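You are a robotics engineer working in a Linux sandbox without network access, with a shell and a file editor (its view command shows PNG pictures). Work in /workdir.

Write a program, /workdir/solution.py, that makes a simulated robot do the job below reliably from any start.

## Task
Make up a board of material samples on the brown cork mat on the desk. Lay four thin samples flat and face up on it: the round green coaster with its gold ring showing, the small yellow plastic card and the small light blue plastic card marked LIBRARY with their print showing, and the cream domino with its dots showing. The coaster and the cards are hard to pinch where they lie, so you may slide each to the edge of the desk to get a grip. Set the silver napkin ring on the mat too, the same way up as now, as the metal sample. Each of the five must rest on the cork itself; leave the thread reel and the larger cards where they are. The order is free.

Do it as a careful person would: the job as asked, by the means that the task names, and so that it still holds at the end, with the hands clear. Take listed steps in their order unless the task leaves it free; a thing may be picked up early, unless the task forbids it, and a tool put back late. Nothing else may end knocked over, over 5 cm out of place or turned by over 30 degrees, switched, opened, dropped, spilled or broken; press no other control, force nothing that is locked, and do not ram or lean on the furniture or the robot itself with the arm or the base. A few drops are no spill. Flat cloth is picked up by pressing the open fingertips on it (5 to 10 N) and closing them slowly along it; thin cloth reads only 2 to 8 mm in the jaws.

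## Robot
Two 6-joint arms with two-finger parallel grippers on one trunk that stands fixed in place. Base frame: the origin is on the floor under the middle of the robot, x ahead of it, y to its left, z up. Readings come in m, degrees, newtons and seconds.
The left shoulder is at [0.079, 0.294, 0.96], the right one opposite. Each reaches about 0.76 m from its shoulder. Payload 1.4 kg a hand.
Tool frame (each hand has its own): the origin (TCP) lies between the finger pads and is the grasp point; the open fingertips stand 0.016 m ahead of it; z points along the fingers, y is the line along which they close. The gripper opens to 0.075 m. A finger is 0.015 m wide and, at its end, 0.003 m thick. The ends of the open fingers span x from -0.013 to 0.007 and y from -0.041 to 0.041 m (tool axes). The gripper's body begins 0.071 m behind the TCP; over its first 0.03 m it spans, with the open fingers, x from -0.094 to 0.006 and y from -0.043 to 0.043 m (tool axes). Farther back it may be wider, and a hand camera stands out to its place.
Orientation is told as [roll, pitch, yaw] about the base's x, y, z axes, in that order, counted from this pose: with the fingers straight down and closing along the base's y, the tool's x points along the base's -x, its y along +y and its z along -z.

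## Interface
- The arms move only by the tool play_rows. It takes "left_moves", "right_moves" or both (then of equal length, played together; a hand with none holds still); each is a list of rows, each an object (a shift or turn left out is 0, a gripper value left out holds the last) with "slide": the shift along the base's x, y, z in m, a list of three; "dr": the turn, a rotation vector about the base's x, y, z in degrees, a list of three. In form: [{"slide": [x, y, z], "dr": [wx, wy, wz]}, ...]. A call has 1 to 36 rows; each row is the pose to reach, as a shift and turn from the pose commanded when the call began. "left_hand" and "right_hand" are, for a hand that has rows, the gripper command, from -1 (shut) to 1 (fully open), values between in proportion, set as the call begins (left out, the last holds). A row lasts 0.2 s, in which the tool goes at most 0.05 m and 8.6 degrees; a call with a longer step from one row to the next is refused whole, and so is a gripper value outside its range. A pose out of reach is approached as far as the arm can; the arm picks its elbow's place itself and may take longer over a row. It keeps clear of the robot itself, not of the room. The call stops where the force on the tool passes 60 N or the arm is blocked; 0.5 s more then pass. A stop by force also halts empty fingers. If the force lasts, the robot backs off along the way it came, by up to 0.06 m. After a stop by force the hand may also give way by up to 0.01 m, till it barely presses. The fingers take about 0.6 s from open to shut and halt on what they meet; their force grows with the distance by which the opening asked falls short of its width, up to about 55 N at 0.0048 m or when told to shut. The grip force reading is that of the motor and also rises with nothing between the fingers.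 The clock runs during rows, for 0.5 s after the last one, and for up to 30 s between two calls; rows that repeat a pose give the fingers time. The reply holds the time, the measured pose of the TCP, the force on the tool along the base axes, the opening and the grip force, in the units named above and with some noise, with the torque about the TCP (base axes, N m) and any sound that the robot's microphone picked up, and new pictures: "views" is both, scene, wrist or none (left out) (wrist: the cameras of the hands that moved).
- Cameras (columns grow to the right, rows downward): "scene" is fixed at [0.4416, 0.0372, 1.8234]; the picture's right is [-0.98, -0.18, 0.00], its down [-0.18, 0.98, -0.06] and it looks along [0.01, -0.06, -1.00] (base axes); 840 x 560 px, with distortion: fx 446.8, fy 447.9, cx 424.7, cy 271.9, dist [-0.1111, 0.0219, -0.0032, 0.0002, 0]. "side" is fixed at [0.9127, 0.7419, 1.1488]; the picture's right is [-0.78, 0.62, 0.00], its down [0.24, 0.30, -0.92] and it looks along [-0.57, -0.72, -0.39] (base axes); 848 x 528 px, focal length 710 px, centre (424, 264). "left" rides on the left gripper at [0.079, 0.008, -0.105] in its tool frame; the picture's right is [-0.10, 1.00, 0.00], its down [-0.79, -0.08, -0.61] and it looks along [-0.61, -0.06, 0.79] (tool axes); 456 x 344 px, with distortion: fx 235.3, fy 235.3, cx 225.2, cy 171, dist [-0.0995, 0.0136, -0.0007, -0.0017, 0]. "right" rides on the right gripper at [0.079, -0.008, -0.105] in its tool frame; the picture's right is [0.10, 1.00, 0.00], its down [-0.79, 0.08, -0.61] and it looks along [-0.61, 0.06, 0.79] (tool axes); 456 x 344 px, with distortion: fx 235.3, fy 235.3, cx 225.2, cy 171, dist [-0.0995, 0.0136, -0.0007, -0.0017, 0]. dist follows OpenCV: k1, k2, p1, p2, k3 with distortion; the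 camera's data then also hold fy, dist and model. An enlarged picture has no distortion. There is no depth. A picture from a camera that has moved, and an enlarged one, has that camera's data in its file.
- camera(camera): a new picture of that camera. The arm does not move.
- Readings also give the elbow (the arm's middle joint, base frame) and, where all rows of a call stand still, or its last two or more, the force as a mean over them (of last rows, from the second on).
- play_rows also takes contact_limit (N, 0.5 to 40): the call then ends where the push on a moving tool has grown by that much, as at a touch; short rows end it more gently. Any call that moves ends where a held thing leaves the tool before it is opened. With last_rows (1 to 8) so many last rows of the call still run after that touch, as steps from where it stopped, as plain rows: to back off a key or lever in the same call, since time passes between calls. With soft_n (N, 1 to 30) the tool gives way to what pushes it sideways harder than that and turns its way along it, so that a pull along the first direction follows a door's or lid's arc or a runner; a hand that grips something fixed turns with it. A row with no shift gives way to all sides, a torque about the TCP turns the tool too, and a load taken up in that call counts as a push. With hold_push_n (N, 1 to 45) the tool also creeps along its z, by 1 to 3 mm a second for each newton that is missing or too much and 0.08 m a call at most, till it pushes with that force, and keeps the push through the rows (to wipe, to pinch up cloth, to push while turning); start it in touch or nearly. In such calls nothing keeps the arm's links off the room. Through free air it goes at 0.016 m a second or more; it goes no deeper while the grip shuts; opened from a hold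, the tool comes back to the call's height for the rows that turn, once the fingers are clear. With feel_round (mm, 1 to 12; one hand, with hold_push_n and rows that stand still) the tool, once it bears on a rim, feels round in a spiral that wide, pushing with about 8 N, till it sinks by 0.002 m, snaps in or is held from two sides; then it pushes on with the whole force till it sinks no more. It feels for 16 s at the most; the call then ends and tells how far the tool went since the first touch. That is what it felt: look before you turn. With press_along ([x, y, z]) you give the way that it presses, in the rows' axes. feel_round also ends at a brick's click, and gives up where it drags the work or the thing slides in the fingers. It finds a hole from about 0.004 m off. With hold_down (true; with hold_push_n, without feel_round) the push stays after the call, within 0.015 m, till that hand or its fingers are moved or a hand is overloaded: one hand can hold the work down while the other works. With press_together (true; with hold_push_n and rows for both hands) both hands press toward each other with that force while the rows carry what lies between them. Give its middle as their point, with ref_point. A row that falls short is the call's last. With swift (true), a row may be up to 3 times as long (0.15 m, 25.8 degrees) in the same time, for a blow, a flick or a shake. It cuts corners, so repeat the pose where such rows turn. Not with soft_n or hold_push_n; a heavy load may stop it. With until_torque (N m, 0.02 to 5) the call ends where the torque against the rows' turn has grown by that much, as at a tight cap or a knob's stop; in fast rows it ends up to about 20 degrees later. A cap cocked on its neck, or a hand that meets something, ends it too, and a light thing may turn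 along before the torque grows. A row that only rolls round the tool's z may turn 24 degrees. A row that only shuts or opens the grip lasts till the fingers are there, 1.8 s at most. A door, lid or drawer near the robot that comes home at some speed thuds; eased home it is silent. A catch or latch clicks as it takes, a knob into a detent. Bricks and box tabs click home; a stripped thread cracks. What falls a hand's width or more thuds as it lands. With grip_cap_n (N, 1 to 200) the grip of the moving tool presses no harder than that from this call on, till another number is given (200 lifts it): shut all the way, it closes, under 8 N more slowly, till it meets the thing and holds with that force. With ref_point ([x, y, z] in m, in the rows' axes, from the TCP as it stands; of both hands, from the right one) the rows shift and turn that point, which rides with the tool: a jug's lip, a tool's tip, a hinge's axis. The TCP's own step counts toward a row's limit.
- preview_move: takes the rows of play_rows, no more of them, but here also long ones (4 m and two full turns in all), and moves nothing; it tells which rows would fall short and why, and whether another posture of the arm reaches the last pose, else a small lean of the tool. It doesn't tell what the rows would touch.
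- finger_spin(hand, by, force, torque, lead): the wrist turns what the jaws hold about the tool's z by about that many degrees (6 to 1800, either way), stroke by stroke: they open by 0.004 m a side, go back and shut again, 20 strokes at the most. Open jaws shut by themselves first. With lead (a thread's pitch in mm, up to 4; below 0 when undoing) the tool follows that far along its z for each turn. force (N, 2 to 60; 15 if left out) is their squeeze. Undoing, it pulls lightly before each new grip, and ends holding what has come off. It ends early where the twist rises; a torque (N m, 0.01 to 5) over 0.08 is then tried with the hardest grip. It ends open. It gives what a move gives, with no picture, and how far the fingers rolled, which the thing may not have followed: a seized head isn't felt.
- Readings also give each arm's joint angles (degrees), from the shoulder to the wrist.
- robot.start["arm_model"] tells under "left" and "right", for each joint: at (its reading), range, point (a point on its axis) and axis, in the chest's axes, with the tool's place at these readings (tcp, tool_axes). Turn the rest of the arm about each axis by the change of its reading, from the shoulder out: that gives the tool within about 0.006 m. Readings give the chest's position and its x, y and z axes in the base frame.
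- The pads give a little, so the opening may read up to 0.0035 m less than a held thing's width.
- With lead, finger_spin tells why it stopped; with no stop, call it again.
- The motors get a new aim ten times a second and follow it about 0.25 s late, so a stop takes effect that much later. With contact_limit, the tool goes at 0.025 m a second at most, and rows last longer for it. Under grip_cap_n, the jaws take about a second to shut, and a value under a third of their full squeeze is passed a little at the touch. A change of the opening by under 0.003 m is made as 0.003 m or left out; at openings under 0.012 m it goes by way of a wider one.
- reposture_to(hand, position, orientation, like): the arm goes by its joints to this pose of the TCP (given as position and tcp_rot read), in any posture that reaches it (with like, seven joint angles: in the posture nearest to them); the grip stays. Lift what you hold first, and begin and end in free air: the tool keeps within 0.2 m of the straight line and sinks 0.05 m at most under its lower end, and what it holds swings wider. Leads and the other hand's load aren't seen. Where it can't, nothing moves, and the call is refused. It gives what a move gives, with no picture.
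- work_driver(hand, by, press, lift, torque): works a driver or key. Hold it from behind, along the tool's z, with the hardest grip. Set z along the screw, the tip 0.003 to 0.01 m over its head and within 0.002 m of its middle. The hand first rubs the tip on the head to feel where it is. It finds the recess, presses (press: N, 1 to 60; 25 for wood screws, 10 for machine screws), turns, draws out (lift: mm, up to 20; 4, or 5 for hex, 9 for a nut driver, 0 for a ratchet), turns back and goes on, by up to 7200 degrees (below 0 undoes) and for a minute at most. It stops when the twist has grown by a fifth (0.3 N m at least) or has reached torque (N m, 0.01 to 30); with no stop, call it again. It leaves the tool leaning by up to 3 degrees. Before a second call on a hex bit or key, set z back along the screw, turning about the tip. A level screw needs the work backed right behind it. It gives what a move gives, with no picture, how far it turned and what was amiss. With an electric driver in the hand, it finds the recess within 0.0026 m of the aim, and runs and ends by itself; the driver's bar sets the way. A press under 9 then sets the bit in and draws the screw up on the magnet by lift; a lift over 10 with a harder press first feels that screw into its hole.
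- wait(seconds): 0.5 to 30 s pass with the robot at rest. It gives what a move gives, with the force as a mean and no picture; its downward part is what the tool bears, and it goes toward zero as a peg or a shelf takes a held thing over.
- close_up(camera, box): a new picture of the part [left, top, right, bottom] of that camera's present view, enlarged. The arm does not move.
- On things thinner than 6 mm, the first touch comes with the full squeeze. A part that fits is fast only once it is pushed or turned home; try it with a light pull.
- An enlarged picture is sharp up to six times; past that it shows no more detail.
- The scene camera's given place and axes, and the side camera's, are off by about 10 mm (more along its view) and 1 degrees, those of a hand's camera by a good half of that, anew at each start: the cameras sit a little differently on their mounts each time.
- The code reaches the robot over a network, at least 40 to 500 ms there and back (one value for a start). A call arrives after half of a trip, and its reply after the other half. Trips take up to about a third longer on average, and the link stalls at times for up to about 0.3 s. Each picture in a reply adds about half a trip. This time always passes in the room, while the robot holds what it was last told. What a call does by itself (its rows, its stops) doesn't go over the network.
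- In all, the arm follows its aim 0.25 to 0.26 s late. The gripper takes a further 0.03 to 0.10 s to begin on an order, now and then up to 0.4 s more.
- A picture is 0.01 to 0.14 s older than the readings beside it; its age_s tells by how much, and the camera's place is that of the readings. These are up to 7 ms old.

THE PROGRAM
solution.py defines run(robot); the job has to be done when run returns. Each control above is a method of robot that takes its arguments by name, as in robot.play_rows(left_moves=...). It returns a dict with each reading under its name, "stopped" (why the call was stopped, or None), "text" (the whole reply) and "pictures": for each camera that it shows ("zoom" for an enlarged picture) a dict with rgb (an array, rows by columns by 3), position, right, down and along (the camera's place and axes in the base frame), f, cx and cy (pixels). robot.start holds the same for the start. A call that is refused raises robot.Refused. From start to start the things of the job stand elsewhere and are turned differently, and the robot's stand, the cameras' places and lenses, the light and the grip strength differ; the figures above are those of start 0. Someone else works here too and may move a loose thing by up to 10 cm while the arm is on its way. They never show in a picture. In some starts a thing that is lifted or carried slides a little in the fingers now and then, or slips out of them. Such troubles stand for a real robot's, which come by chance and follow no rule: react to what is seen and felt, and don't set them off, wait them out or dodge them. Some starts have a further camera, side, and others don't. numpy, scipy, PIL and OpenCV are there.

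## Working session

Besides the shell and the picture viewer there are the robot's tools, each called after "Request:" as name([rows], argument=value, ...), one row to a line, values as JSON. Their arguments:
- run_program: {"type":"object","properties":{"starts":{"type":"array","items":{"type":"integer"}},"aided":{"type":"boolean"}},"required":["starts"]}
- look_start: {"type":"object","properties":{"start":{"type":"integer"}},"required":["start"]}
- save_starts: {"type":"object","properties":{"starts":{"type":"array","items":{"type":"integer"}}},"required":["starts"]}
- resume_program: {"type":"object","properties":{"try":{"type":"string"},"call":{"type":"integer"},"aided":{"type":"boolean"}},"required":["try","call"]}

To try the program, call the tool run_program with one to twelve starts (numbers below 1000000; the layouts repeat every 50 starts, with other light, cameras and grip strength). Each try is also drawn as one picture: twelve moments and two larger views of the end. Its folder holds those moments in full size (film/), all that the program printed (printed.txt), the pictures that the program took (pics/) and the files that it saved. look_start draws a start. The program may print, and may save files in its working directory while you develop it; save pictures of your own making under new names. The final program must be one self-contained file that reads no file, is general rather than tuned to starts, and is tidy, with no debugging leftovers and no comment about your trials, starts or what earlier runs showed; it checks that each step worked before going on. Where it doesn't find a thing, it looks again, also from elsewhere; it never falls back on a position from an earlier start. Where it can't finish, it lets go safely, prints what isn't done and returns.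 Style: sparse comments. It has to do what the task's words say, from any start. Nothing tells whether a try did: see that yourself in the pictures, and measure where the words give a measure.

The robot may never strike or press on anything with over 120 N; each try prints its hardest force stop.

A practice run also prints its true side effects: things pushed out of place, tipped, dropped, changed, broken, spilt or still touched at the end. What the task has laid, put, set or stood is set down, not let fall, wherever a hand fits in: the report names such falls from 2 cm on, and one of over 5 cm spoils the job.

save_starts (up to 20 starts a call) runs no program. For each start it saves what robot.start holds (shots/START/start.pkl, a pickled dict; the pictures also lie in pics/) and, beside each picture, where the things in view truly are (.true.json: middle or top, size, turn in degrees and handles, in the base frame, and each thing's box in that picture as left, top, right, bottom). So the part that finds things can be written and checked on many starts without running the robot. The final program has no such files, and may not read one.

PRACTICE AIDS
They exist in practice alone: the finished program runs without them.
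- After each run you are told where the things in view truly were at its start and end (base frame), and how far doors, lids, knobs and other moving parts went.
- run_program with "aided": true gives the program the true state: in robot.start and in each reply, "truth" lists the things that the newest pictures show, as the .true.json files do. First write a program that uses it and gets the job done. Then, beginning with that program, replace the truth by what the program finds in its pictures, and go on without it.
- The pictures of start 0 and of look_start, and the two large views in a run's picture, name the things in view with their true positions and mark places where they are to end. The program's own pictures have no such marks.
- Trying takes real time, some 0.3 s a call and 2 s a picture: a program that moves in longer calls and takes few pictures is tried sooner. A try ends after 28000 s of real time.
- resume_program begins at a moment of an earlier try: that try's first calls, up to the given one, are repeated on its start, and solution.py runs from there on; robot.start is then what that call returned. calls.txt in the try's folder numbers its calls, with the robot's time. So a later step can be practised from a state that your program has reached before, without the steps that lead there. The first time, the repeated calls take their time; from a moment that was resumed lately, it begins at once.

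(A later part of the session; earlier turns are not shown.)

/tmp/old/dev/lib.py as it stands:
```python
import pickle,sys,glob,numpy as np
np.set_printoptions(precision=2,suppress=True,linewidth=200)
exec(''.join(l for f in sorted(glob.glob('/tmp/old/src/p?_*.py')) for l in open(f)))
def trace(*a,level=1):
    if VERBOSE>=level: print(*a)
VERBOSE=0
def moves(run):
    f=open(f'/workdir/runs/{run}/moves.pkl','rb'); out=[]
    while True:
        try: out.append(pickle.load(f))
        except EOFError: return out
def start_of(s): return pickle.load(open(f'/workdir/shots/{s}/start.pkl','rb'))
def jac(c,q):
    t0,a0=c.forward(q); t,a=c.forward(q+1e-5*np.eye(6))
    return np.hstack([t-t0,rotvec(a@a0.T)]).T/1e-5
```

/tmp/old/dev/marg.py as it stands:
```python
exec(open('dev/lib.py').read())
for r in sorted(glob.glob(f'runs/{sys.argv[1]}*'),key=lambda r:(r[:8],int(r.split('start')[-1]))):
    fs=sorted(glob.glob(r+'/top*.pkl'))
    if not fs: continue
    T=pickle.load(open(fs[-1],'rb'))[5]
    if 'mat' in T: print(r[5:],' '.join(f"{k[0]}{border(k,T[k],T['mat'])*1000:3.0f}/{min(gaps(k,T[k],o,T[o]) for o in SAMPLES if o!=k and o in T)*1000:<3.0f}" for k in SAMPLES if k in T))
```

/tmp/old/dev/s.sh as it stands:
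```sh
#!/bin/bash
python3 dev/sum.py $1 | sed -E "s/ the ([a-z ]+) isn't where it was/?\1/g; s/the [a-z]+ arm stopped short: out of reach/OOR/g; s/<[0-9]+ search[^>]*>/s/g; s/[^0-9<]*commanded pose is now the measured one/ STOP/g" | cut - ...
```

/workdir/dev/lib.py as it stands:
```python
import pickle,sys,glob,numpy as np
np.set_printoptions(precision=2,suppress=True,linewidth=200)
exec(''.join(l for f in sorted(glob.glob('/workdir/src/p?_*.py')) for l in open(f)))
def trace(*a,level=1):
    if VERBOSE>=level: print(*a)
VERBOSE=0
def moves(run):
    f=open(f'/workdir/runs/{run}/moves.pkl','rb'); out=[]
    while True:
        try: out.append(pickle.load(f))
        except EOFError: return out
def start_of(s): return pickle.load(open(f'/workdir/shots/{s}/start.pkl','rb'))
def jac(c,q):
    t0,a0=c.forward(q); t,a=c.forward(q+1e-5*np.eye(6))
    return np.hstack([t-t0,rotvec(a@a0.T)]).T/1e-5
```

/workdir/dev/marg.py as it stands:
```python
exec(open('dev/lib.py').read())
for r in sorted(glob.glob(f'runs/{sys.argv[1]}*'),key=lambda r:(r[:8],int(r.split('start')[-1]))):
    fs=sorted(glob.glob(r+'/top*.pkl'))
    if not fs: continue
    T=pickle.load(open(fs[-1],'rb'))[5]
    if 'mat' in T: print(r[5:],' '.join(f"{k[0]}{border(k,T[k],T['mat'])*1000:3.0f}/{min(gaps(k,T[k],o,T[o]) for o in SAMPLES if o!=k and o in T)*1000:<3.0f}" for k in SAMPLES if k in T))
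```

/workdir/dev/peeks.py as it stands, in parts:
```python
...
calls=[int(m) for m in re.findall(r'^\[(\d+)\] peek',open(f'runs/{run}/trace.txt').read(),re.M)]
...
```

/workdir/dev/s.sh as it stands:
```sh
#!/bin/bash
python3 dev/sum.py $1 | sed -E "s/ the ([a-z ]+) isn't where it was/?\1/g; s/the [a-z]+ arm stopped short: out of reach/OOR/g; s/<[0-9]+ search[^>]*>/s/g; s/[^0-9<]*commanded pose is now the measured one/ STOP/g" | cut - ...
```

Request:
run_program(starts=[61,36,66,67,68,69,71,72,73,74,77,82], aided=true)

```text
start 61: the program ran to its end; ended at 445 s after 219 calls; force stops 0; side effects: none; picture: runs/020_start61/film.png
truly, at the start (base frame, m): coaster middle [0.411, -0.316, 0.732], turned 158.0 degrees; cork mat middle [0.505, 0.03, 0.733], turned -18.0 degrees; expired card middle [0.442, -0.425, 0.73], turned 16.0 degrees; expired card middle [0.526, 0.353, 0.73], turned 26.0 degrees; domino middle [0.592, -0.178, 0.733], turned -73.0 degrees; napkin ring middle [0.617, 0.333, 0.743], turned -86.0 degrees; thread reel middle [0.574, -0.344, 0.752], turned 173.0 degrees
truly, at the end (base frame, m): coaster middle [0.444, 0.013, 0.739], turned 174.0 degrees; cork mat middle [0.505, 0.03, 0.733], turned -18.0 degrees; expired card middle [0.592, 0.037, 0.737], turned 67.0 degrees; expired card middle [0.554, -0.041, 0.737], turned -19.0 degrees; domino middle [0.447, 0.103, 0.74], turned -23.0 degrees; napkin ring middle [0.519, 0.075, 0.75], turned -93.0 degrees; thread reel middle [0.574, -0.344, 0.752], turned 173.0 degrees
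truly, parts that move: label printer power button slides from 0 (shut) to 2 (open) mm: -0 at the start, -0 to -0 on the way, -0 at the end; label printer z key slides from 0 (shut) to 2 (open) mm: -0 at the start, -0 to -0 on the way, -0 at the end; label printer clear button slides from 0 (shut) to 2 (open) mm: -0 at the start, -0 to -0 on the way, -0 at the end; label printer x key slides from 0 (shut) to 2 (open) mm: -0 at the start, -0 to -0 on the way, -0 at the end; label printer c key slides from 0 (shut) to 2 (open) mm: -0 at the start, -0 to -0 on the way, -0 at the end; label printer v key slides from 0 (shut) to 2 (open) mm: -0 at the start, -0 to -0 on the way, -0 at the end; label printer a key slides from 0 (shut) to 2 (open) mm: -0 at the start, -0 to -0 on the way, -0 at the end; battery tester test button slides from 0 (shut) to 2 (open) mm: -0 at the start, -0 to -0 on the way, -0 at the end

start 36: the program ran to its end; ended at 581 s after 310 calls; force stops 0; side effects: none; picture: runs/020_start36/film.png
truly, at the start (base frame, m): coaster middle [0.583, -0.164, 0.734], turned 103.0 degrees; cork mat middle [0.503, 0.065, 0.734], turned -95.0 degrees; expired card middle [0.501, -0.306, 0.731], turned -16.0 degrees; expired card middle [0.537, 0.396, 0.731], turned 114.0 degrees; domino middle [0.642, -0.061, 0.735], turned 42.0 degrees; napkin ring middle [0.459, 0.296, 0.745], turned 180.0 degrees; thread reel middle [0.585, -0.294, 0.753], turned 175.0 degrees; recipe card middle [0.665, -0.411, 0.731], turned -92.0 degrees; lesson bill middle [0.658, -0.602, 0.731], turned -101.0 degrees; label printer print button middle [0.684, -0.252, 0.763], slid to -0.0 (shut 0.0, open 0.002)
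truly, at the end (base frame, m): coaster middle [0.474, 0.135, 0.741], turned 105.0 degrees; cork mat middle [0.503, 0.066, 0.734], turned -95.0 degrees; expired card middle [0.459, -0.014, 0.738], turned -5.0 degrees; expired card middle [0.549, -0.008, 0.738], turned 82.0 degrees; domino middle [0.478, 0.047, 0.742], turned 1.0 degrees; napkin ring middle [0.548, 0.088, 0.752], turned 177.0 degrees; thread reel middle [0.585, -0.294, 0.753], turned 175.0 degrees
truly, parts that move: label printer print button slides from 0 (shut) to 2 (open) mm: -0 at the start, -0 to -0 on the way, -0 at the end; label printer power button slides from 0 (shut) to 2 (open) mm: -0 at the start, -0 to -0 on the way, -0 at the end; label printer z key slides from 0 (shut) to 2 (open) mm: -0 at the start, -0 to -0 on the way, -0 at the end; label printer x key slides from 0 (shut) to 2 (open) mm: -0 at the start, -0 to -0 on the way, -0 at the end; battery tester test button slides from 0 (shut) to 2 (open) mm: -0 at the start, -0 to -0 on the way, -0 at the end; label printer clear button slides from 0 (shut) to 2 (open) mm: -0 at the start, -0 to -0 on the way, -0 at the end; laminator power switch turns from 0 (shut) to 20 (open) degrees: -0 at the start, -0 to -0 on the way, -0 at the end; label printer c key slides from 0 (shut) to 2 (open) mm: -0 at the start, -0 to -0 on the way, -0 at the end
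Looking again: the yellow card isn't where it was.
Looking again: the domino isn't where it was.

start 66: the program ran to its end; ended at 536 s after 313 calls; force stops 0; side effects: none; picture: runs/020_start66/film.png
truly, at the start (base frame, m): coaster middle [0.489, -0.111, 0.734], turned -27.0 degrees; cork mat middle [0.5, 0.085, 0.734], turned 13.0 degrees; expired card middle [0.538, -0.345, 0.731], turned -150.0 degrees; expired card middle [0.46, 0.403, 0.731], turned -131.0 degrees; domino middle [0.641, -0.189, 0.735], turned 59.0 degrees; napkin ring middle [0.58, 0.29, 0.745], turned -121.0 degrees; rechargeable battery middle [0.669, 0.332, 0.755], turned -89.0 degrees; rechargeable battery middle [0.668, 0.382, 0.755], turned -89.0 degrees; mobile phone middle [0.728, 0.213, 0.735], turned -89.0 degrees; rechargeable battery middle [0.714, 0.333, 0.755], turned -89.0 degrees; blunt pencil middle [0.742, 0.094, 0.734], turned -175.0 degrees; label printer power button middle [0.698, -0.058, 0.763], slid to -0.0 (shut 0.0, open 0.002)
truly, at the end (base frame, m): coaster middle [0.454, 0.105, 0.741], turned -1.0 degrees; cork mat middle [0.5, 0.086, 0.734], turned 13.0 degrees; expired card middle [0.574, 0.061, 0.738], turned -154.0 degrees; expired card middle [0.55, 0.131, 0.738], turned -150.0 degrees; domino middle [0.491, 0.029, 0.742], turned 24.0 degrees; napkin ring middle [0.422, 0.015, 0.752], turned -114.0 degrees
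truly, parts that move: label printer power button slides from 0 (shut) to 2 (open) mm: -0 at the start, -0 to -0 on the way, -0 at the end; label printer z key slides from 0 (shut) to 2 (open) mm: -0 at the start, -0 to -0 on the way, -0 at the end; label printer x key slides from 0 (shut) to 2 (open) mm: -0 at the start, -0 to -0 on the way, -0 at the end; battery tester test button slides from 0 (shut) to 2 (open) mm: -0 at the start, -0 to -0 on the way, -0 at the end; laminator power switch turns from 0 (shut) to 20 (open) degrees: -0 at the start, -0 to -0 on the way, -0 at the end; label printer clear button slides from 0 (shut) to 2 (open) mm: -0 at the start, -0 to -0 on the way, -0 at the end; label printer c key slides from 0 (shut) to 2 (open) mm: -0 at the start, -0 to -0 on the way, -0 at the end; label printer v key slides from 0 (shut) to 2 (open) mm: -0 at the start, -0 to -0 on the way, -0 at the end
Looking again: the blue card isn't where it was.
Looking again: the domino isn't where it was.

start 67: the program ran to its end; ended at 448 s after 258 calls; force stops 0; side effects: none; picture: runs/020_start67/film.png
truly, at the start (base frame, m): coaster middle [0.614, -0.135, 0.729], turned -41.0 degrees; cork mat middle [0.577, 0.094, 0.729], turned 25.0 degrees; expired card middle [0.552, -0.355, 0.726], turned 140.0 degrees; expired card middle [0.579, 0.433, 0.726], turned -117.0 degrees; domino middle [0.648, -0.249, 0.73], turned 147.0 degrees; napkin ring middle [0.67, 0.326, 0.74], turned 35.0 degrees
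truly, at the end (base frame, m): coaster middle [0.526, 0.093, 0.736], turned -13.0 degrees; cork mat middle [0.577, 0.093, 0.729], turned 25.0 degrees; expired card middle [0.654, 0.081, 0.733], turned -142.0 degrees; expired card middle [0.622, 0.16, 0.733], turned -148.0 degrees; domino middle [0.579, 0.029, 0.737], turned -150.0 degrees; napkin ring middle [0.517, 0.009, 0.747], turned 24.0 degrees
truly, parts that move: label printer power button slides from 0 (shut) to 2 (open) mm: -0 at the start, -0 to -0 on the way, -0 at the end; label printer z key slides from 0 (shut) to 2 (open) mm: -0 at the start, -0 to -0 on the way, -0 at the end; label printer x key slides from 0 (shut) to 2 (open) mm: -0 at the start, -0 to -0 on the way, -0 at the end; label printer a key slides from 0 (shut) to 2 (open) mm: -0 at the start, -0 to -0 on the way, -0 at the end; battery tester test button slides from 0 (shut) to 2 (open) mm: -0 at the start, -0 to -0 on the way, -0 at the end; laminator power switch turns from 0 (shut) to 20 (open) degrees: -0 at the start, -0 to -0 on the way, -0 at the end; label printer clear button slides from 0 (shut) to 2 (open) mm: -0 at the start, -0 to -0 on the way, -0 at the end; label printer c key slides from 0 (shut) to 2 (open) mm: -0 at the start, -0 to -0 on the way, -0 at the end
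Looking again: the domino isn't where it was.

start 68: the program ran to its end; ended at 585 s after 309 calls; force stops 0; side effects: none; picture: runs/020_start68/film.png
truly, at the start (base frame, m): coaster middle [0.513, -0.241, 0.733], turned -176.0 degrees; cork mat middle [0.605, -0.025, 0.734], turned 68.0 degrees; expired card middle [0.532, -0.494, 0.731], turned 71.0 degrees; expired card middle [0.608, 0.297, 0.731], turned 78.0 degrees; domino middle [0.622, -0.306, 0.734], turned -93.0 degrees; napkin ring middle [0.674, 0.251, 0.744], turned -96.0 degrees; thread reel middle [0.662, -0.389, 0.753], turned 174.0 degrees
truly, at the end (base frame, m): coaster middle [0.602, -0.087, 0.74], turned -162.0 degrees; cork mat middle [0.607, -0.023, 0.734], turned 68.0 degrees; expired card middle [0.659, 0.015, 0.738], turned 59.0 degrees; expired card middle [0.59, 0.05, 0.738], turned 60.0 degrees; domino middle [0.518, -0.082, 0.741], turned -105.0 degrees; napkin ring middle [0.55, -0.016, 0.751], turned -97.0 degrees
truly, parts that move: label printer power button slides from 0 (shut) to 2 (open) mm: -0 at the start, -0 to -0 on the way, -0 at the end; battery tester test button slides from 0 (shut) to 2 (open) mm: -0 at the start, -0 to -0 on the way, -0 at the end; label printer clear button slides from 0 (shut) to 2 (open) mm: -0 at the start, -0 to -0 on the way, -0 at the end; label printer z key slides from 0 (shut) to 2 (open) mm: -0 at the start, -0 to -0 on the way, -0 at the end; label printer x key slides from 0 (shut) to 2 (open) mm: -0 at the start, -0 to -0 on the way, -0 at the end; label printer c key slides from 0 (shut) to 2 (open) mm: -0 at the start, -0 to -0 on the way, -0 at the end; label printer v key slides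 from 0 (shut) to 2 (open) mm: -0 at the start, -0 to -0 on the way, -0 at the end; label printer b key slides from 0 (shut) to 2 (open) mm: -0 at the start, -0 to -0 on the way, -0 at the end
Looking again: the yellow card isn't where it was.
Looking again: the yellow card isn't where it was.
Looking again: the domino isn't where it was.

start 69: the program ran to its end; ended at 507 s after 234 calls; force stops 0; side effects: none; picture: runs/020_start69/film.png
truly, at the start (base frame, m): coaster middle [0.593, -0.183, 0.739], turned 5.0 degrees; cork mat middle [0.575, 0.051, 0.74], turned 172.0 degrees; expired card middle [0.552, -0.392, 0.737], turned -152.0 degrees; expired card middle [0.507, 0.379, 0.737], turned 158.0 degrees; domino middle [0.695, -0.124, 0.74], turned -8.0 degrees; napkin ring middle [0.621, 0.346, 0.75], turned 56.0 degrees
truly, at the end (base frame, m): coaster middle [0.634, 0.01, 0.746], turned 48.0 degrees; cork mat middle [0.575, 0.051, 0.74], turned 172.0 degrees; expired card middle [0.486, 0.022, 0.744], turned -103.0 degrees; expired card middle [0.541, 0.095, 0.744], turned 162.0 degrees; domino middle [0.546, 0.014, 0.747], turned 74.0 degrees; napkin ring middle [0.636, 0.097, 0.757], turned 35.0 degrees
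truly, parts that move: label printer power button slides from 0 (shut) to 2 (open) mm: -0 at the start, -0 to -0 on the way, -0 at the end; label printer z key slides from 0 (shut) to 2 (open) mm: -0 at the start, -0 to -0 on the way, -0 at the end; label printer x key slides from 0 (shut) to 2 (open) mm: -0 at the start, -0 to -0 on the way, -0 at the end; label printer clear button slides from 0 (shut) to 2 (open) mm: -0 at the start, -0 to -0 on the way, -0 at the end; label printer c key slides from 0 (shut) to 2 (open) mm: -0 at the start, -0 to -0 on the way, -0 at the end; label printer a key slides from 0 (shut) to 2 (open) mm: -0 at the start, -0 to -0 on the way, -0 at the end; label printer s key slides from 0 (shut) to 2 (open) mm: -0 at the start, -0 to -0 on the way, -0 at the end; label printer v key slides from 0 (shut) to 2 (open) mm: -0 at the start, -0 to -0 on the way, -0 at the end
Looking again: the domino isn't where it was.

start 71: the program ran to its end; ended at 452 s after 236 calls; force stops 0; side effects: none; picture: runs/020_start71/film.png
truly, at the start (base frame, m): coaster middle [0.475, -0.272, 0.728], turned 91.0 degrees; cork mat middle [0.501, -0.018, 0.729], turned -89.0 degrees; expired card middle [0.535, -0.437, 0.726], turned 70.0 degrees; expired card middle [0.483, 0.354, 0.726], turned -148.0 degrees; domino middle [0.573, -0.228, 0.729], turned -85.0 degrees; napkin ring middle [0.62, 0.264, 0.739], turned -34.0 degrees; thread reel middle [0.646, -0.295, 0.748], turned -179.0 degrees; label printer clear button middle [0.738, -0.174, 0.758], slid to -0.0 (shut 0.0, open 0.002); label printer print button middle [0.739, -0.244, 0.758], slid to -0.0 (shut 0.0, open 0.002); label printer power button middle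 [0.736, -0.094, 0.758], slid to -0.0 (shut 0.0, open 0.002); label printer n key middle [0.766, -0.199, 0.758], slid to -0.0 (shut 0.0, open 0.002); label printer b key middle [0.766, -0.179, 0.758], slid to -0.0 (shut 0.0, open 0.002); label printer m key middle [0.767, -0.22, 0.758], slid to -0.0 (shut 0.0, open 0.002); label printer v key middle [0.765, -0.158, 0.758], slid to -0.0 (shut 0.0, open 0.002)
truly, at the end (base frame, m): coaster middle [0.475, -0.08, 0.735], turned 97.0 degrees; cork mat middle [0.501, -0.018, 0.729], turned -89.0 degrees; expired card middle [0.447, 0.043, 0.733], turned 86.0 degrees; expired card middle [0.534, 0.06, 0.733], turned -168.0 degrees; domino middle [0.561, -0.103, 0.736], turned -89.0 degrees; napkin ring middle [0.544, -0.012, 0.746], turned -52.0 degrees
truly, parts that move: label printer clear button slides from 0 (shut) to 2 (open) mm: -0 at the start, -0 to -0 on the way, -0 at the end; label printer print button slides from 0 (shut) to 2 (open) mm: -0 at the start, -0 to -0 on the way, -0 at the end; label printer power button slides from 0 (shut) to 2 (open) mm: -0 at the start, -0 to -0 on the way, -0 at the end; label printer n key slides from 0 (shut) to 2 (open) mm: -0 at the start, -0 to -0 on the way, -0 at the end; label printer b key slides from 0 (shut) to 2 (open) mm: -0 at the start, -0 to -0 on the way, -0 at the end; label printer m key slides from 0 (shut) to 2 (open) mm: -0 at the start, -0 to -0 on the way, -0 at the end; label printer v key slides from 0 (shut) to 2 (open) mm: -0 at the start, -0 to -0 on the way, -0 at the end; label printer z key slides from 0 (shut) to 2 (open) mm: -0 at the start, -0 to -0 on the way, -0 at the end

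start 72: the program ran to its end; ended at 533 s after 262 calls; force stops 0; side effects: none; picture: runs/020_start72/film.png
truly, at the start (base frame, m): coaster middle [0.499, -0.25, 0.735], turned -107.0 degrees; cork mat middle [0.509, 0.085, 0.736], turned 168.0 degrees; expired card middle [0.401, -0.377, 0.733], turned -168.0 degrees; expired card middle [0.492, 0.345, 0.733], turned 156.0 degrees; domino middle [0.632, -0.199, 0.736], turned 162.0 degrees; napkin ring middle [0.512, 0.252, 0.746], turned -81.0 degrees; rechargeable battery middle [0.721, 0.294, 0.757], turned -95.0 degrees; rechargeable battery middle [0.726, 0.344, 0.757], turned -95.0 degrees; mobile phone middle [0.766, 0.169, 0.737], turned -95.0 degrees; thread reel middle [0.592, -0.287, 0.755], turned 175.0 degrees; label printer power button middle [0.704, -0.096, 0.765], slid to -0.0 (shut 0.0, open 0.002)
truly, at the end (base frame, m): coaster middle [0.475, 0.061, 0.742], turned -83.0 degrees; cork mat middle [0.509, 0.085, 0.736], turned 168.0 degrees; expired card middle [0.575, 0.033, 0.74], turned -107.0 degrees; expired card middle [0.584, 0.114, 0.74], turned 160.0 degrees; domino middle [0.436, 0.149, 0.743], turned -105.0 degrees; napkin ring middle [0.502, 0.142, 0.753], turned -82.0 degrees
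truly, parts that move: label printer power button slides from 0 (shut) to 2 (open) mm: -0 at the start, -0 to -0 on the way, -0 at the end; label printer z key slides from 0 (shut) to 2 (open) mm: -0 at the start, -0 to -0 on the way, -0 at the end; label printer clear button slides from 0 (shut) to 2 (open) mm: -0 at the start, -0 to -0 on the way, -0 at the end; battery tester test button slides from 0 (shut) to 2 (open) mm: -0 at the start, -0 to -0 on the way, -0 at the end; label printer x key slides from 0 (shut) to 2 (open) mm: -0 at the start, -0 to -0 on the way, -0 at the end; label printer c key slides from 0 (shut) to 2 (open) mm: -0 at the start, -0 to -0 on the way, -0 at the end; label printer v key slides from 0 (shut) to 2 (open) mm: -0 at the start, -0 to -0 on the way, -0 at the end; label printer print button slides from 0 (shut) to 2 (open) mm: -0 at the start, -0 to -0 on the way, -0 at the end
Looking again: the coaster isn't where it was.
Looking again: the domino isn't where it was.

start 73: the program ran to its end; ended at 439 s after 232 calls; force stops 0; side effects: none; picture: runs/020_start73/film.png
truly, at the start (base frame, m): coaster middle [0.528, -0.103, 0.74], turned 106.0 degrees; cork mat middle [0.519, 0.165, 0.741], turned 179.0 degrees; expired card middle [0.571, -0.278, 0.738], turned -56.0 degrees; expired card middle [0.501, 0.482, 0.738], turned -112.0 degrees; domino middle [0.631, -0.097, 0.741], turned 69.0 degrees; napkin ring middle [0.52, 0.332, 0.751], turned 169.0 degrees
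truly, at the end (base frame, m): coaster middle [0.458, 0.133, 0.747], turned 146.0 degrees; cork mat middle [0.519, 0.165, 0.741], turned 179.0 degrees; expired card middle [0.58, 0.119, 0.745], turned 5.0 degrees; expired card middle [0.513, 0.221, 0.745], turned -179.0 degrees; domino middle [0.432, 0.22, 0.748], turned 112.0 degrees; napkin ring middle [0.605, 0.21, 0.758], turned 163.0 degrees
truly, parts that move: label printer power button slides from 0 (shut) to 2 (open) mm: -0 at the start, -0 to -0 on the way, -0 at the end; label printer z key slides from 0 (shut) to 2 (open) mm: -0 at the start, -0 to -0 on the way, -0 at the end; label printer x key slides from 0 (shut) to 2 (open) mm: -0 at the start, -0 to -0 on the way, -0 at the end; label printer clear button slides from 0 (shut) to 2 (open) mm: -0 at the start, -0 to -0 on the way, -0 at the end; label printer c key slides from 0 (shut) to 2 (open) mm: -0 at the start, -0 to -0 on the way, -0 at the end; label printer a key slides from 0 (shut) to 2 (open) mm: -0 at the start, -0 to -0 on the way, -0 at the end; battery tester test button slides from 0 (shut) to 2 (open) mm: -0 at the start, -0 to -0 on the way, -0 at the end; label printer v key slides from 0 (shut) to 2 (open) mm: -0 at the start, -0 to -0 on the way, -0 at the end

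start 74: the program ran to its end; ended at 447 s after 240 calls; force stops 0; side effects: none; picture: runs/020_start74/film.png
truly, at the start (base frame, m): coaster middle [0.51, -0.153, 0.73], turned 2.0 degrees; cork mat middle [0.605, 0.076, 0.731], turned -97.0 degrees; expired card middle [0.587, -0.325, 0.728], turned -49.0 degrees; expired card middle [0.514, 0.28, 0.728], turned 141.0 degrees; domino middle [0.674, -0.238, 0.731], turned 152.0 degrees; napkin ring middle [0.696, 0.327, 0.741], turned -148.0 degrees
truly, at the end (base frame, m): coaster middle [0.569, 0.071, 0.737], turned 40.0 degrees; cork mat middle [0.605, 0.076, 0.731], turned -97.0 degrees; expired card middle [0.638, -0.018, 0.735], turned -6.0 degrees; expired card middle [0.647, 0.156, 0.735], turned 176.0 degrees; domino middle [0.547, -0.014, 0.738], turned 173.0 degrees; napkin ring middle [0.558, 0.172, 0.748], turned -148.0 degrees
truly, parts that move: battery tester test button slides from 0 (shut) to 2 (open) mm: -0 at the start, -0 to -0 on the way, -0 at the end; label printer power button slides from 0 (shut) to 2 (open) mm: -0 at the start, -0 to -0 on the way, -0 at the end; label printer z key slides from 0 (shut) to 2 (open) mm: -0 at the start, -0 to -0 on the way, -0 at the end; label printer x key slides from 0 (shut) to 2 (open) mm: -0 at the start, -0 to -0 on the way, -0 at the end; label printer clear button slides from 0 (shut) to 2 (open) mm: -0 at the start, -0 to -0 on the way, -0 at the end; label printer a key slides from 0 (shut) to 2 (open) mm: -0 at the start, -0 to -0 on the way, -0 at the end; label printer c key slides from 0 (shut) to 2 (open) mm: -0 at the start, -0 to -0 on the way, -0 at the end; label printer s key slides from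 0 (shut) to 2 (open) mm: -0 at the start, -0 to -0 on the way, -0 at the end
Looking again: the domino isn't where it was.

start 77: the program ran to its end; ended at 486 s after 274 calls; force stops 0; side effects: none; picture: runs/020_start77/film.png
truly, at the start (base frame, m): coaster middle [0.456, -0.179, 0.74], turned 119.0 degrees; cork mat middle [0.455, 0.092, 0.74], turned -87.0 degrees; expired card middle [0.524, -0.345, 0.737], turned -82.0 degrees; expired card middle [0.508, 0.402, 0.737], turned -44.0 degrees; domino middle [0.629, -0.086, 0.741], turned -86.0 degrees; napkin ring middle [0.535, 0.271, 0.751], turned 49.0 degrees; rechargeable battery middle [0.682, 0.31, 0.761], turned -91.0 degrees; thread reel middle [0.597, -0.278, 0.759], turned 179.0 degrees; rechargeable battery middle [0.683, 0.36, 0.761], turned -91.0 degrees; mobile phone middle [0.736, 0.189, 0.741], turned -91.0 degrees; rechargeable battery middle [0.727, 0.31, 0.761], turned -91.0 degrees; label printer power button middle [0.694, -0.08, 0.769], slid to -0.0 (shut 0.0, open 0.002); label printer clear button middle [0.693, -0.16, 0.769], slid to -0.0 (shut 0.0, open 0.002); rechargeable battery middle [0.728, 0.36, 0.761], turned -91.0 degrees
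truly, at the end (base frame, m): coaster middle [0.49, 0.14, 0.747], turned 130.0 degrees; cork mat middle [0.457, 0.096, 0.74], turned -87.0 degrees; expired card middle [0.429, 0.027, 0.744], turned -83.0 degrees; expired card middle [0.515, 0.027, 0.744], turned -91.0 degrees; domino middle [0.409, 0.105, 0.748], turned -82.0 degrees; napkin ring middle [0.411, 0.178, 0.758], turned 51.0 degrees
truly, parts that move: label printer power button slides from 0 (shut) to 2 (open) mm: -0 at the start, -0 to -0 on the way, -0 at the end; label printer clear button slides from 0 (shut) to 2 (open) mm: -0 at the start, -0 to -0 on the way, -0 at the end; battery tester test button slides from 0 (shut) to 2 (open) mm: -0 at the start, -0 to -0 on the way, -0 at the end; laminator power switch turns from 0 (shut) to 20 (open) degrees: -0 at the start, -0 to -0 on the way, -0 at the end; label printer z key slides from 0 (shut) to 2 (open) mm: -0 at the start, -0 to -0 on the way, -0 at the end; label printer x key slides from 0 (shut) to 2 (open) mm: -0 at the start, -0 to -0 on the way, -0 at the end; label printer c key slides from 0 (shut) to 2 (open) mm: -0 at the start, -0 to -0 on the way, -0 at the end; label printer a key slides from 0 (shut) to 2 (open) mm: -0 at the start, -0 to -0 on the way, -0 at the end
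Looking again: the domino isn't where it was.
Looking again: the domino isn't where it was.

start 82: the program ran to its end; ended at 445 s after 224 calls; force stops 0; side effects: none; picture: runs/020_start82/film.png
truly, at the start (base frame, m): coaster middle [0.452, -0.047, 0.746], turned 121.0 degrees; cork mat middle [0.487, 0.143, 0.746], turned 2.0 degrees; expired card middle [0.554, -0.363, 0.743], turned -108.0 degrees; expired card middle [0.51, 0.386, 0.743], turned 76.0 degrees; domino middle [0.549, -0.243, 0.747], turned -60.0 degrees; napkin ring middle [0.595, 0.375, 0.757], turned 96.0 degrees; thread reel middle [0.628, -0.268, 0.765], turned -177.0 degrees
truly, at the end (base frame, m): coaster middle [0.436, 0.17, 0.753], turned 174.0 degrees; cork mat middle [0.487, 0.143, 0.746], turned 2.0 degrees; expired card middle [0.551, 0.109, 0.75], turned -145.0 degrees; expired card middle [0.554, 0.201, 0.75], turned 2.0 degrees; domino middle [0.407, 0.085, 0.754], turned -89.0 degrees; napkin ring middle [0.463, 0.09, 0.764], turned 89.0 degrees
truly, parts that move: battery tester test button slides from 0 (shut) to 2 (open) mm: -0 at the start, -0 to -0 on the way, -0 at the end; laminator power switch turns from 0 (shut) to 20 (open) degrees: -0 at the start, -0 to -0 on the way, -0 at the end; label printer power button slides from 0 (shut) to 2 (open) mm: -0 at the start, -0 to -0 on the way, -0 at the end; label printer z key slides from 0 (shut) to 2 (open) mm: -0 at the start, -0 to -0 on the way, -0 at the end; label printer clear button slides from 0 (shut) to 2 (open) mm: -0 at the start, -0 to -0 on the way, -0 at the end; label printer x key slides from 0 (shut) to 2 (open) mm: -0 at the start, -0 to -0 on the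 way, -0 at the end; label printer c key slides from 0 (shut) to 2 (open) mm: -0 at the start, -0 to -0 on the way, -0 at the end; label printer a key slides from 0 (shut) to 2 (open) mm: -0 at the start, -0 to -0 on the way, -0 at the end
```

```bash
cd /workdir && dev/s.sh 020; python3 dev/marg.py 020; for s in 36 66 67 68 69 72 74 77; do echo == $s; grep -E "GRASP domino|there\? domino" runs/020_start$s/trace.txt | cut -c1-120; done; ls runs/020_start69/pics | tail -40 | tr '\n' ' '
```

```text
36 [310] cpu 61.87 n=5 border=12 gap=16 <55 NO STEP coaster right 0.0> sC <79 NO STEP coaster right 0.0> sC <97 NO STEP coaster right 0.0> pC sY sY sY pY <177 ?yellow card> pY sB pB gD <257 ?domino> gD gR
61 [219] cpu 41.06 n=5 border=12 gap=16 <52 NO STEP coaster right 0.0> <52 NO STEP coaster left 0.0> sY pY sC pC sB pB gD gR
66 [313] cpu 60.43 n=5 border=14 gap=6 sC pC sY sY pY sB <172 ?blue card> sB sB sB pB gD <258 ?domino> gD gR
67 [258] cpu 45.86 n=5 border=15 gap=15 sC pC sY pY sB sB pB gD <207 ?domino> gD gR
68 [309] cpu 58.31 n=5 border=17 gap=14 sC pC sY <94 ?yellow card> sY s s s s s s s s s s s pY <151 ?yellow card> s s s s s s s s s s s pY sB pB gD <262 ?domino> gD gR
69 [234] cpu 45.35 n=5 border=10 gap=15 sC pC sY sY pY sB pB gD <186 ?domino> gD gR
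71 [236] cpu 42.79 n=5 border=11 gap=10 sC pC sY sY pY sB pB gD gR
72 [262] cpu 47.89 n=5 border=13 gap=10 sC <58 ?coaster> sC pC sY pY sB sB pB gD <212 ?domino> gD gR
73 [232] cpu 42.69 n=5 border=9 gap=14 sC pC sY pY sB pB gD gR
74 [240] cpu 44.69 n=5 border=9 gap=16 sC pC sY sY pY sB sB pB gD <197 ?domino> gD gR
77 [274] cpu 52.5 n=5 border=10 gap=13 sC pC <97 NO STEP yellow card right 0.0> sB sB pB <159 NO STEP yellow card right 0.0> sY pY gD <212 ?domino> gD <223 ?domino> gD gR
82 [224] cpu 41.45 n=5 border=12 gap=12 sC pC sY pY <141 NO STEP blue card left 0.0> sB pB gD gR
020_start36 c 12/16  y 15/18  b 13/18  d 47/21  r 30/16 
020_start61 c 12/25  y 16/16  b 14/16  d 27/25  r 24/27 
020_start66 c 18/6   y 16/17  b 22/6   d 25/22  r 14/23 
020_start67 c 26/16  y 15/23  b 16/26  d 21/18  r 16/16 
020_start68 c 21/16  y 28/23  b 20/14  d 16/23  r 18/14 
020_start69 c 14/17  y 10/15  b 21/15  d 30/21  r 18/17 
020_start71 c 20/26  y 11/10  b 14/10  d 20/26  r 30/23 
020_start72 c 17/14  y 13/9   b 17/9   d 22/23  r 18/14 
020_start73 c 14/14  y 19/30  b  9/14  d 15/18  r 22/27 
020_start74 c 13/16  y  8/16  b 16/22  d 22/25  r 14/26 
020_start77 c 11/18  y 18/13  b 10/23  d 33/13  r 24/18 
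020_start82 c 19/13  y 13/19  b 12/19  d 16/15  r 21/13 
== 36
[253] GRASP domino right 0.024 44.0 -1.26 [ 20.46 -28.7   60.53   6.78  13.57 -15.59]
[255] there? domino [ 0.8759 -0.1148]
[257] there? domino None
[264] GRASP domino right 0.024 44.0 -1.26 [ 20.85 -29.81  63.55   4.84  13.43 -15.35]
[266] there? domino [0.974  0.3731]
[269] there? domino None
== 66
[256] GRASP domino right 0.024 44.0 -1.67 [  3.21 -22.33  46.15  36.91  35.08 -44.84]
[258] there? domino None
[265] GRASP domino right 0.024 44.0 -1.67 [  3.19 -22.35  46.05  37.05  35.18 -44.82]
[267] there? domino None
[270] there? domino None
== 67
[203] GRASP domino right 0.024 48.0 -0.8063 [ 11.24 -22.69  47.43  33.25 -29.49  36.54]
[205] there? domino [ 1.57 -1.34]
[207] there? domino None
[214] GRASP domino right 0.024 48.0 -0.8063 [ 11.24 -22.69  47.43  33.25 -29.49  36.54]
[216] there? domino [ 1.99 -2.35]
[218] there? domino None
== 68
[258] GRASP domino right 0.048 62.0 -0.4943 [ -0.91 -31.24  58.18  31.18  -0.06   3.27]
[260] there? domino [-1.51 -0.42]
[262] there? domino None
[268] GRASP domino right 0.048 62.0 -0.4944 [ -0.87 -31.29  58.3   31.14  -0.1    3.3 ]
[270] there? domino [ 0.2412 -0.4096]
[272] there? domino None
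== 69
[181] GRASP domino right 0.024 44.0 -1.94 [ 19.01 -14.07  30.17  31.35 -17.29  17.08]
[183] there? domino [-0.4275 -0.7745]
[186] there? domino None
[191] GRASP domino right 0.024 44.0 -1.97 [ 19.05 -13.82  29.83  31.47 -17.36  17.05]
[193] there? domino [ 0.3192 -0.5309]
[195] there? domino None
== 72
[208] GRASP domino right 0.024 54.0 -0.5877 [ 13.66 -25.1   48.65  35.56 -18.01  24.69]
[210] there? domino [ 0.9549 -0.7295]
[212] there? domino None
[218] GRASP domino right 0.024 54.0 -0.5877 [ 13.66 -25.1   48.65  35.56 -18.01  24.69]
[220] there? domino [ 1.18 -0.94]
[222] there? domino None
== 74
[193] GRASP domino right 0.024 46.0 -0.8472 [ 11.15 -21.93  46.53  26.63 -25.95  31.17]
[195] there? domino [ 0.687  -0.2615]
[197] there? domino None
[202] GRASP domino right 0.024 46.0 -0.8472 [ 11.15 -21.93  46.53  26.63 -25.95  31.17]
[204] there? domino [ 0.8424 -0.2269]
[206] there? domino None
== 77
[207] GRASP domino right 0.048 52.0 -0.8546 [ 24.04 -25.02  48.04  28.62 -14.05  17.55]
[209] there? domino [1.22 0.41]
[212] there? domino [-57.54 -18.85]
[219] GRASP domino right 0.048 62.0 -0.5434 [ 23.23 -32.41  59.11  34.25  -8.96  14.53]
[221] there? domino [ 0.3841 -0.3134]
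[223] there? domino None
[230] GRASP domino right 0.048 62.0 -0.5439 [ 23.27 -32.37  59.01  34.32  -8.96  14.64]
[232] there? domino [ 0.4701 -0.9743]
[234] there? domino None
213_zoom.json 213_zoom.png 215_right.json 215_right.png 218_right.json 218_right.png 222_scene.json 222_scene.png 223_zoom.json 223_zoom.png 224_zoom.json 224_zoom.png 226_right.json 226_right.png 228_right.json 228_right.png 235_zoom.json 235_zoom.png 236_right.json 236_right.png 244_scene.json 244_scene.png 245_zoom.json 245_zoom.png 246_zoom.json 246_zoom.png 248_left.json 248_left.png 252_left.json 252_left.png 257_zoom.json 257_zoom.png 258_left.json 258_left.png 267_scene.json 267_scene.png 268_zoom.json 268_zoom.png 269_zoom.json 269_zoom.png 
```

```bash
cd /workdir && sed -n 180,190p runs/020_start69/calls.txt | cut -c1-150; cat dev/lib.py; ls dev
```

```text
180 397.8 s close_up
181 398.2 s close_up
182 405.6 s play_rows
183 405.9 s camera
184 409.1 s play_rows
185 410.1 s play_rows
186 410.3 s camera
187 412.4 s play_rows
188 418.7 s play_rows
189 418.9 s camera
190 419.4 s close_up
import pickle,sys,glob,numpy as np
np.set_printoptions(precision=2,suppress=True,linewidth=200)
exec(''.join(l for f in sorted(glob.glob('/workdir/src/p?_*.py')) for l in open(f)))
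def trace(*a,level=1):
    if VERBOSE>=level: print(*a)
VERBOSE=0
def moves(run):
    f=open(f'/workdir/runs/{run}/moves.pkl','rb'); out=[]
    while True:
        try: out.append(pickle.load(f))
        except EOFError: return out
def start_of(s): return pickle.load(open(f'/workdir/shots/{s}/start.pkl','rb'))
def jac(c,q):
    t0,a0=c.forward(q); t,a=c.forward(q+1e-5*np.eye(6))
    return np.hstack([t-t0,rotvec(a@a0.T)]).T/1e-5
base.py
base2.py
build.sh
cal0.pkl
cal0.py
cal1.py
cal2.py
cal3.pkl
cal3.py
cal4.py
cal5.py
ed.py
geo.py
kin.py
lag.py
lib.py
marg.py
mock.py
mont.py
peeks.py
rel.py
resight.py
s.sh
sights.pkl
sights.py
slides.py
stress.py
stsum.py
sum.py
t_plan.py
t_ring.py
t_top.py
t_vis.py
tail.py
tr.sh
vis0.py
x_body.py
x_d.py
x_drop.py
x_f.py
x_nudge.py
x_s.py
x_slip.py
```

```bash
cd /workdir && cat dev/peeks.py dev/mont.py; python3 - <<'E'
import glob,cv2,numpy as np
def pic(run,call):
    L=[l.split() for l in open(f'runs/{run}/calls.txt')]
    k=sum(1 for l in L if l[0].isdigit() and int(l[0])<=call and l[3] in('camera','close_up'))
    P=[p for p in sorted(glob.glob(f'runs/{run}/pics/*.png')) if not p.split('/')[-1].startswith('000')]
    return P[k-1]
ims=[]
for r,c in (('36',257),('66',258),('66',270),('67',207),('68',262),('69',186),('72',212),('74',197),('77',223)):
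    p=pic('020_start'+r,c); print(p); ims.append(cv2.resize(cv2.imread(p),(456,344)))
cv2.imwrite('view/dom.png',np.vstack([np.hstack(ims[i:i+3]) for i in (0,3,6)]))
E
```

```text
import sys,json,glob,cv2,numpy as np,re
run,a,b=sys.argv[1],int(sys.argv[2]),int(sys.argv[3]); cols=int(sys.argv[4]) if len(sys.argv)>4 else 3
calls=[int(m) for m in re.findall(r'^\[(\d+)\] peek',open(f'runs/{run}/trace.txt').read(),re.M)]
files=[f for f in sorted(glob.glob(f'runs/{run}/pics/*_zoom.png'),key=lambda f:int(f.split('/')[-1].split('_')[0])) if cv2.imread(f).shape[:2]==(528,848)]
ims=[]
for n,f in zip(calls,files):
    if a<=n<=b:
        im=cv2.resize(cv2.imread(f),(530,330),interpolation=cv2.INTER_AREA); im=(255*(im/255.)**0.7).astype(np.uint8); cv2.putText(im,str(n),(5,25),0,0.9,(0,0,255),2); ims.append(im)
while len(ims)%cols: ims.append(np.zeros_like(ims[0]))
cv2.imwrite('view/a.png',np.vstack([np.hstack(ims[i:i+cols]) for i in range(0,len(ims),cols)]))
import sys, cv2, numpy as np
def mont(ims, cols, size=None):
    if size: ims=[cv2.resize(i,size,interpolation=cv2.INTER_AREA) for i in ims]
    h=max(i.shape[0] for i in ims); w=max(i.shape[1] for i in ims)
    rows=(len(ims)+cols-1)//cols
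    out=np.zeros((rows*h,cols*w,3),np.uint8)
    for k,i in enumerate(ims):
        out[(k//cols)*h:(k//cols)*h+i.shape[0],(k%cols)*w:(k%cols)*w+i.shape[1]]=i
    return out
if __name__=='__main__':
    cv2.imwrite(sys.argv[1],mont([cv2.imread(f) for f in sys.argv[3:]],int(sys.argv[2])))
runs/020_start36/pics/290_right.png
runs/020_start66/pics/291_right.png
runs/020_start66/pics/303_right.png
runs/020_start67/pics/238_right.png
runs/020_start68/pics/297_right.png
runs/020_start69/pics/218_right.png
runs/020_start72/pics/244_right.png
runs/020_start74/pics/230_right.png
runs/020_start77/pics/254_right.png
```

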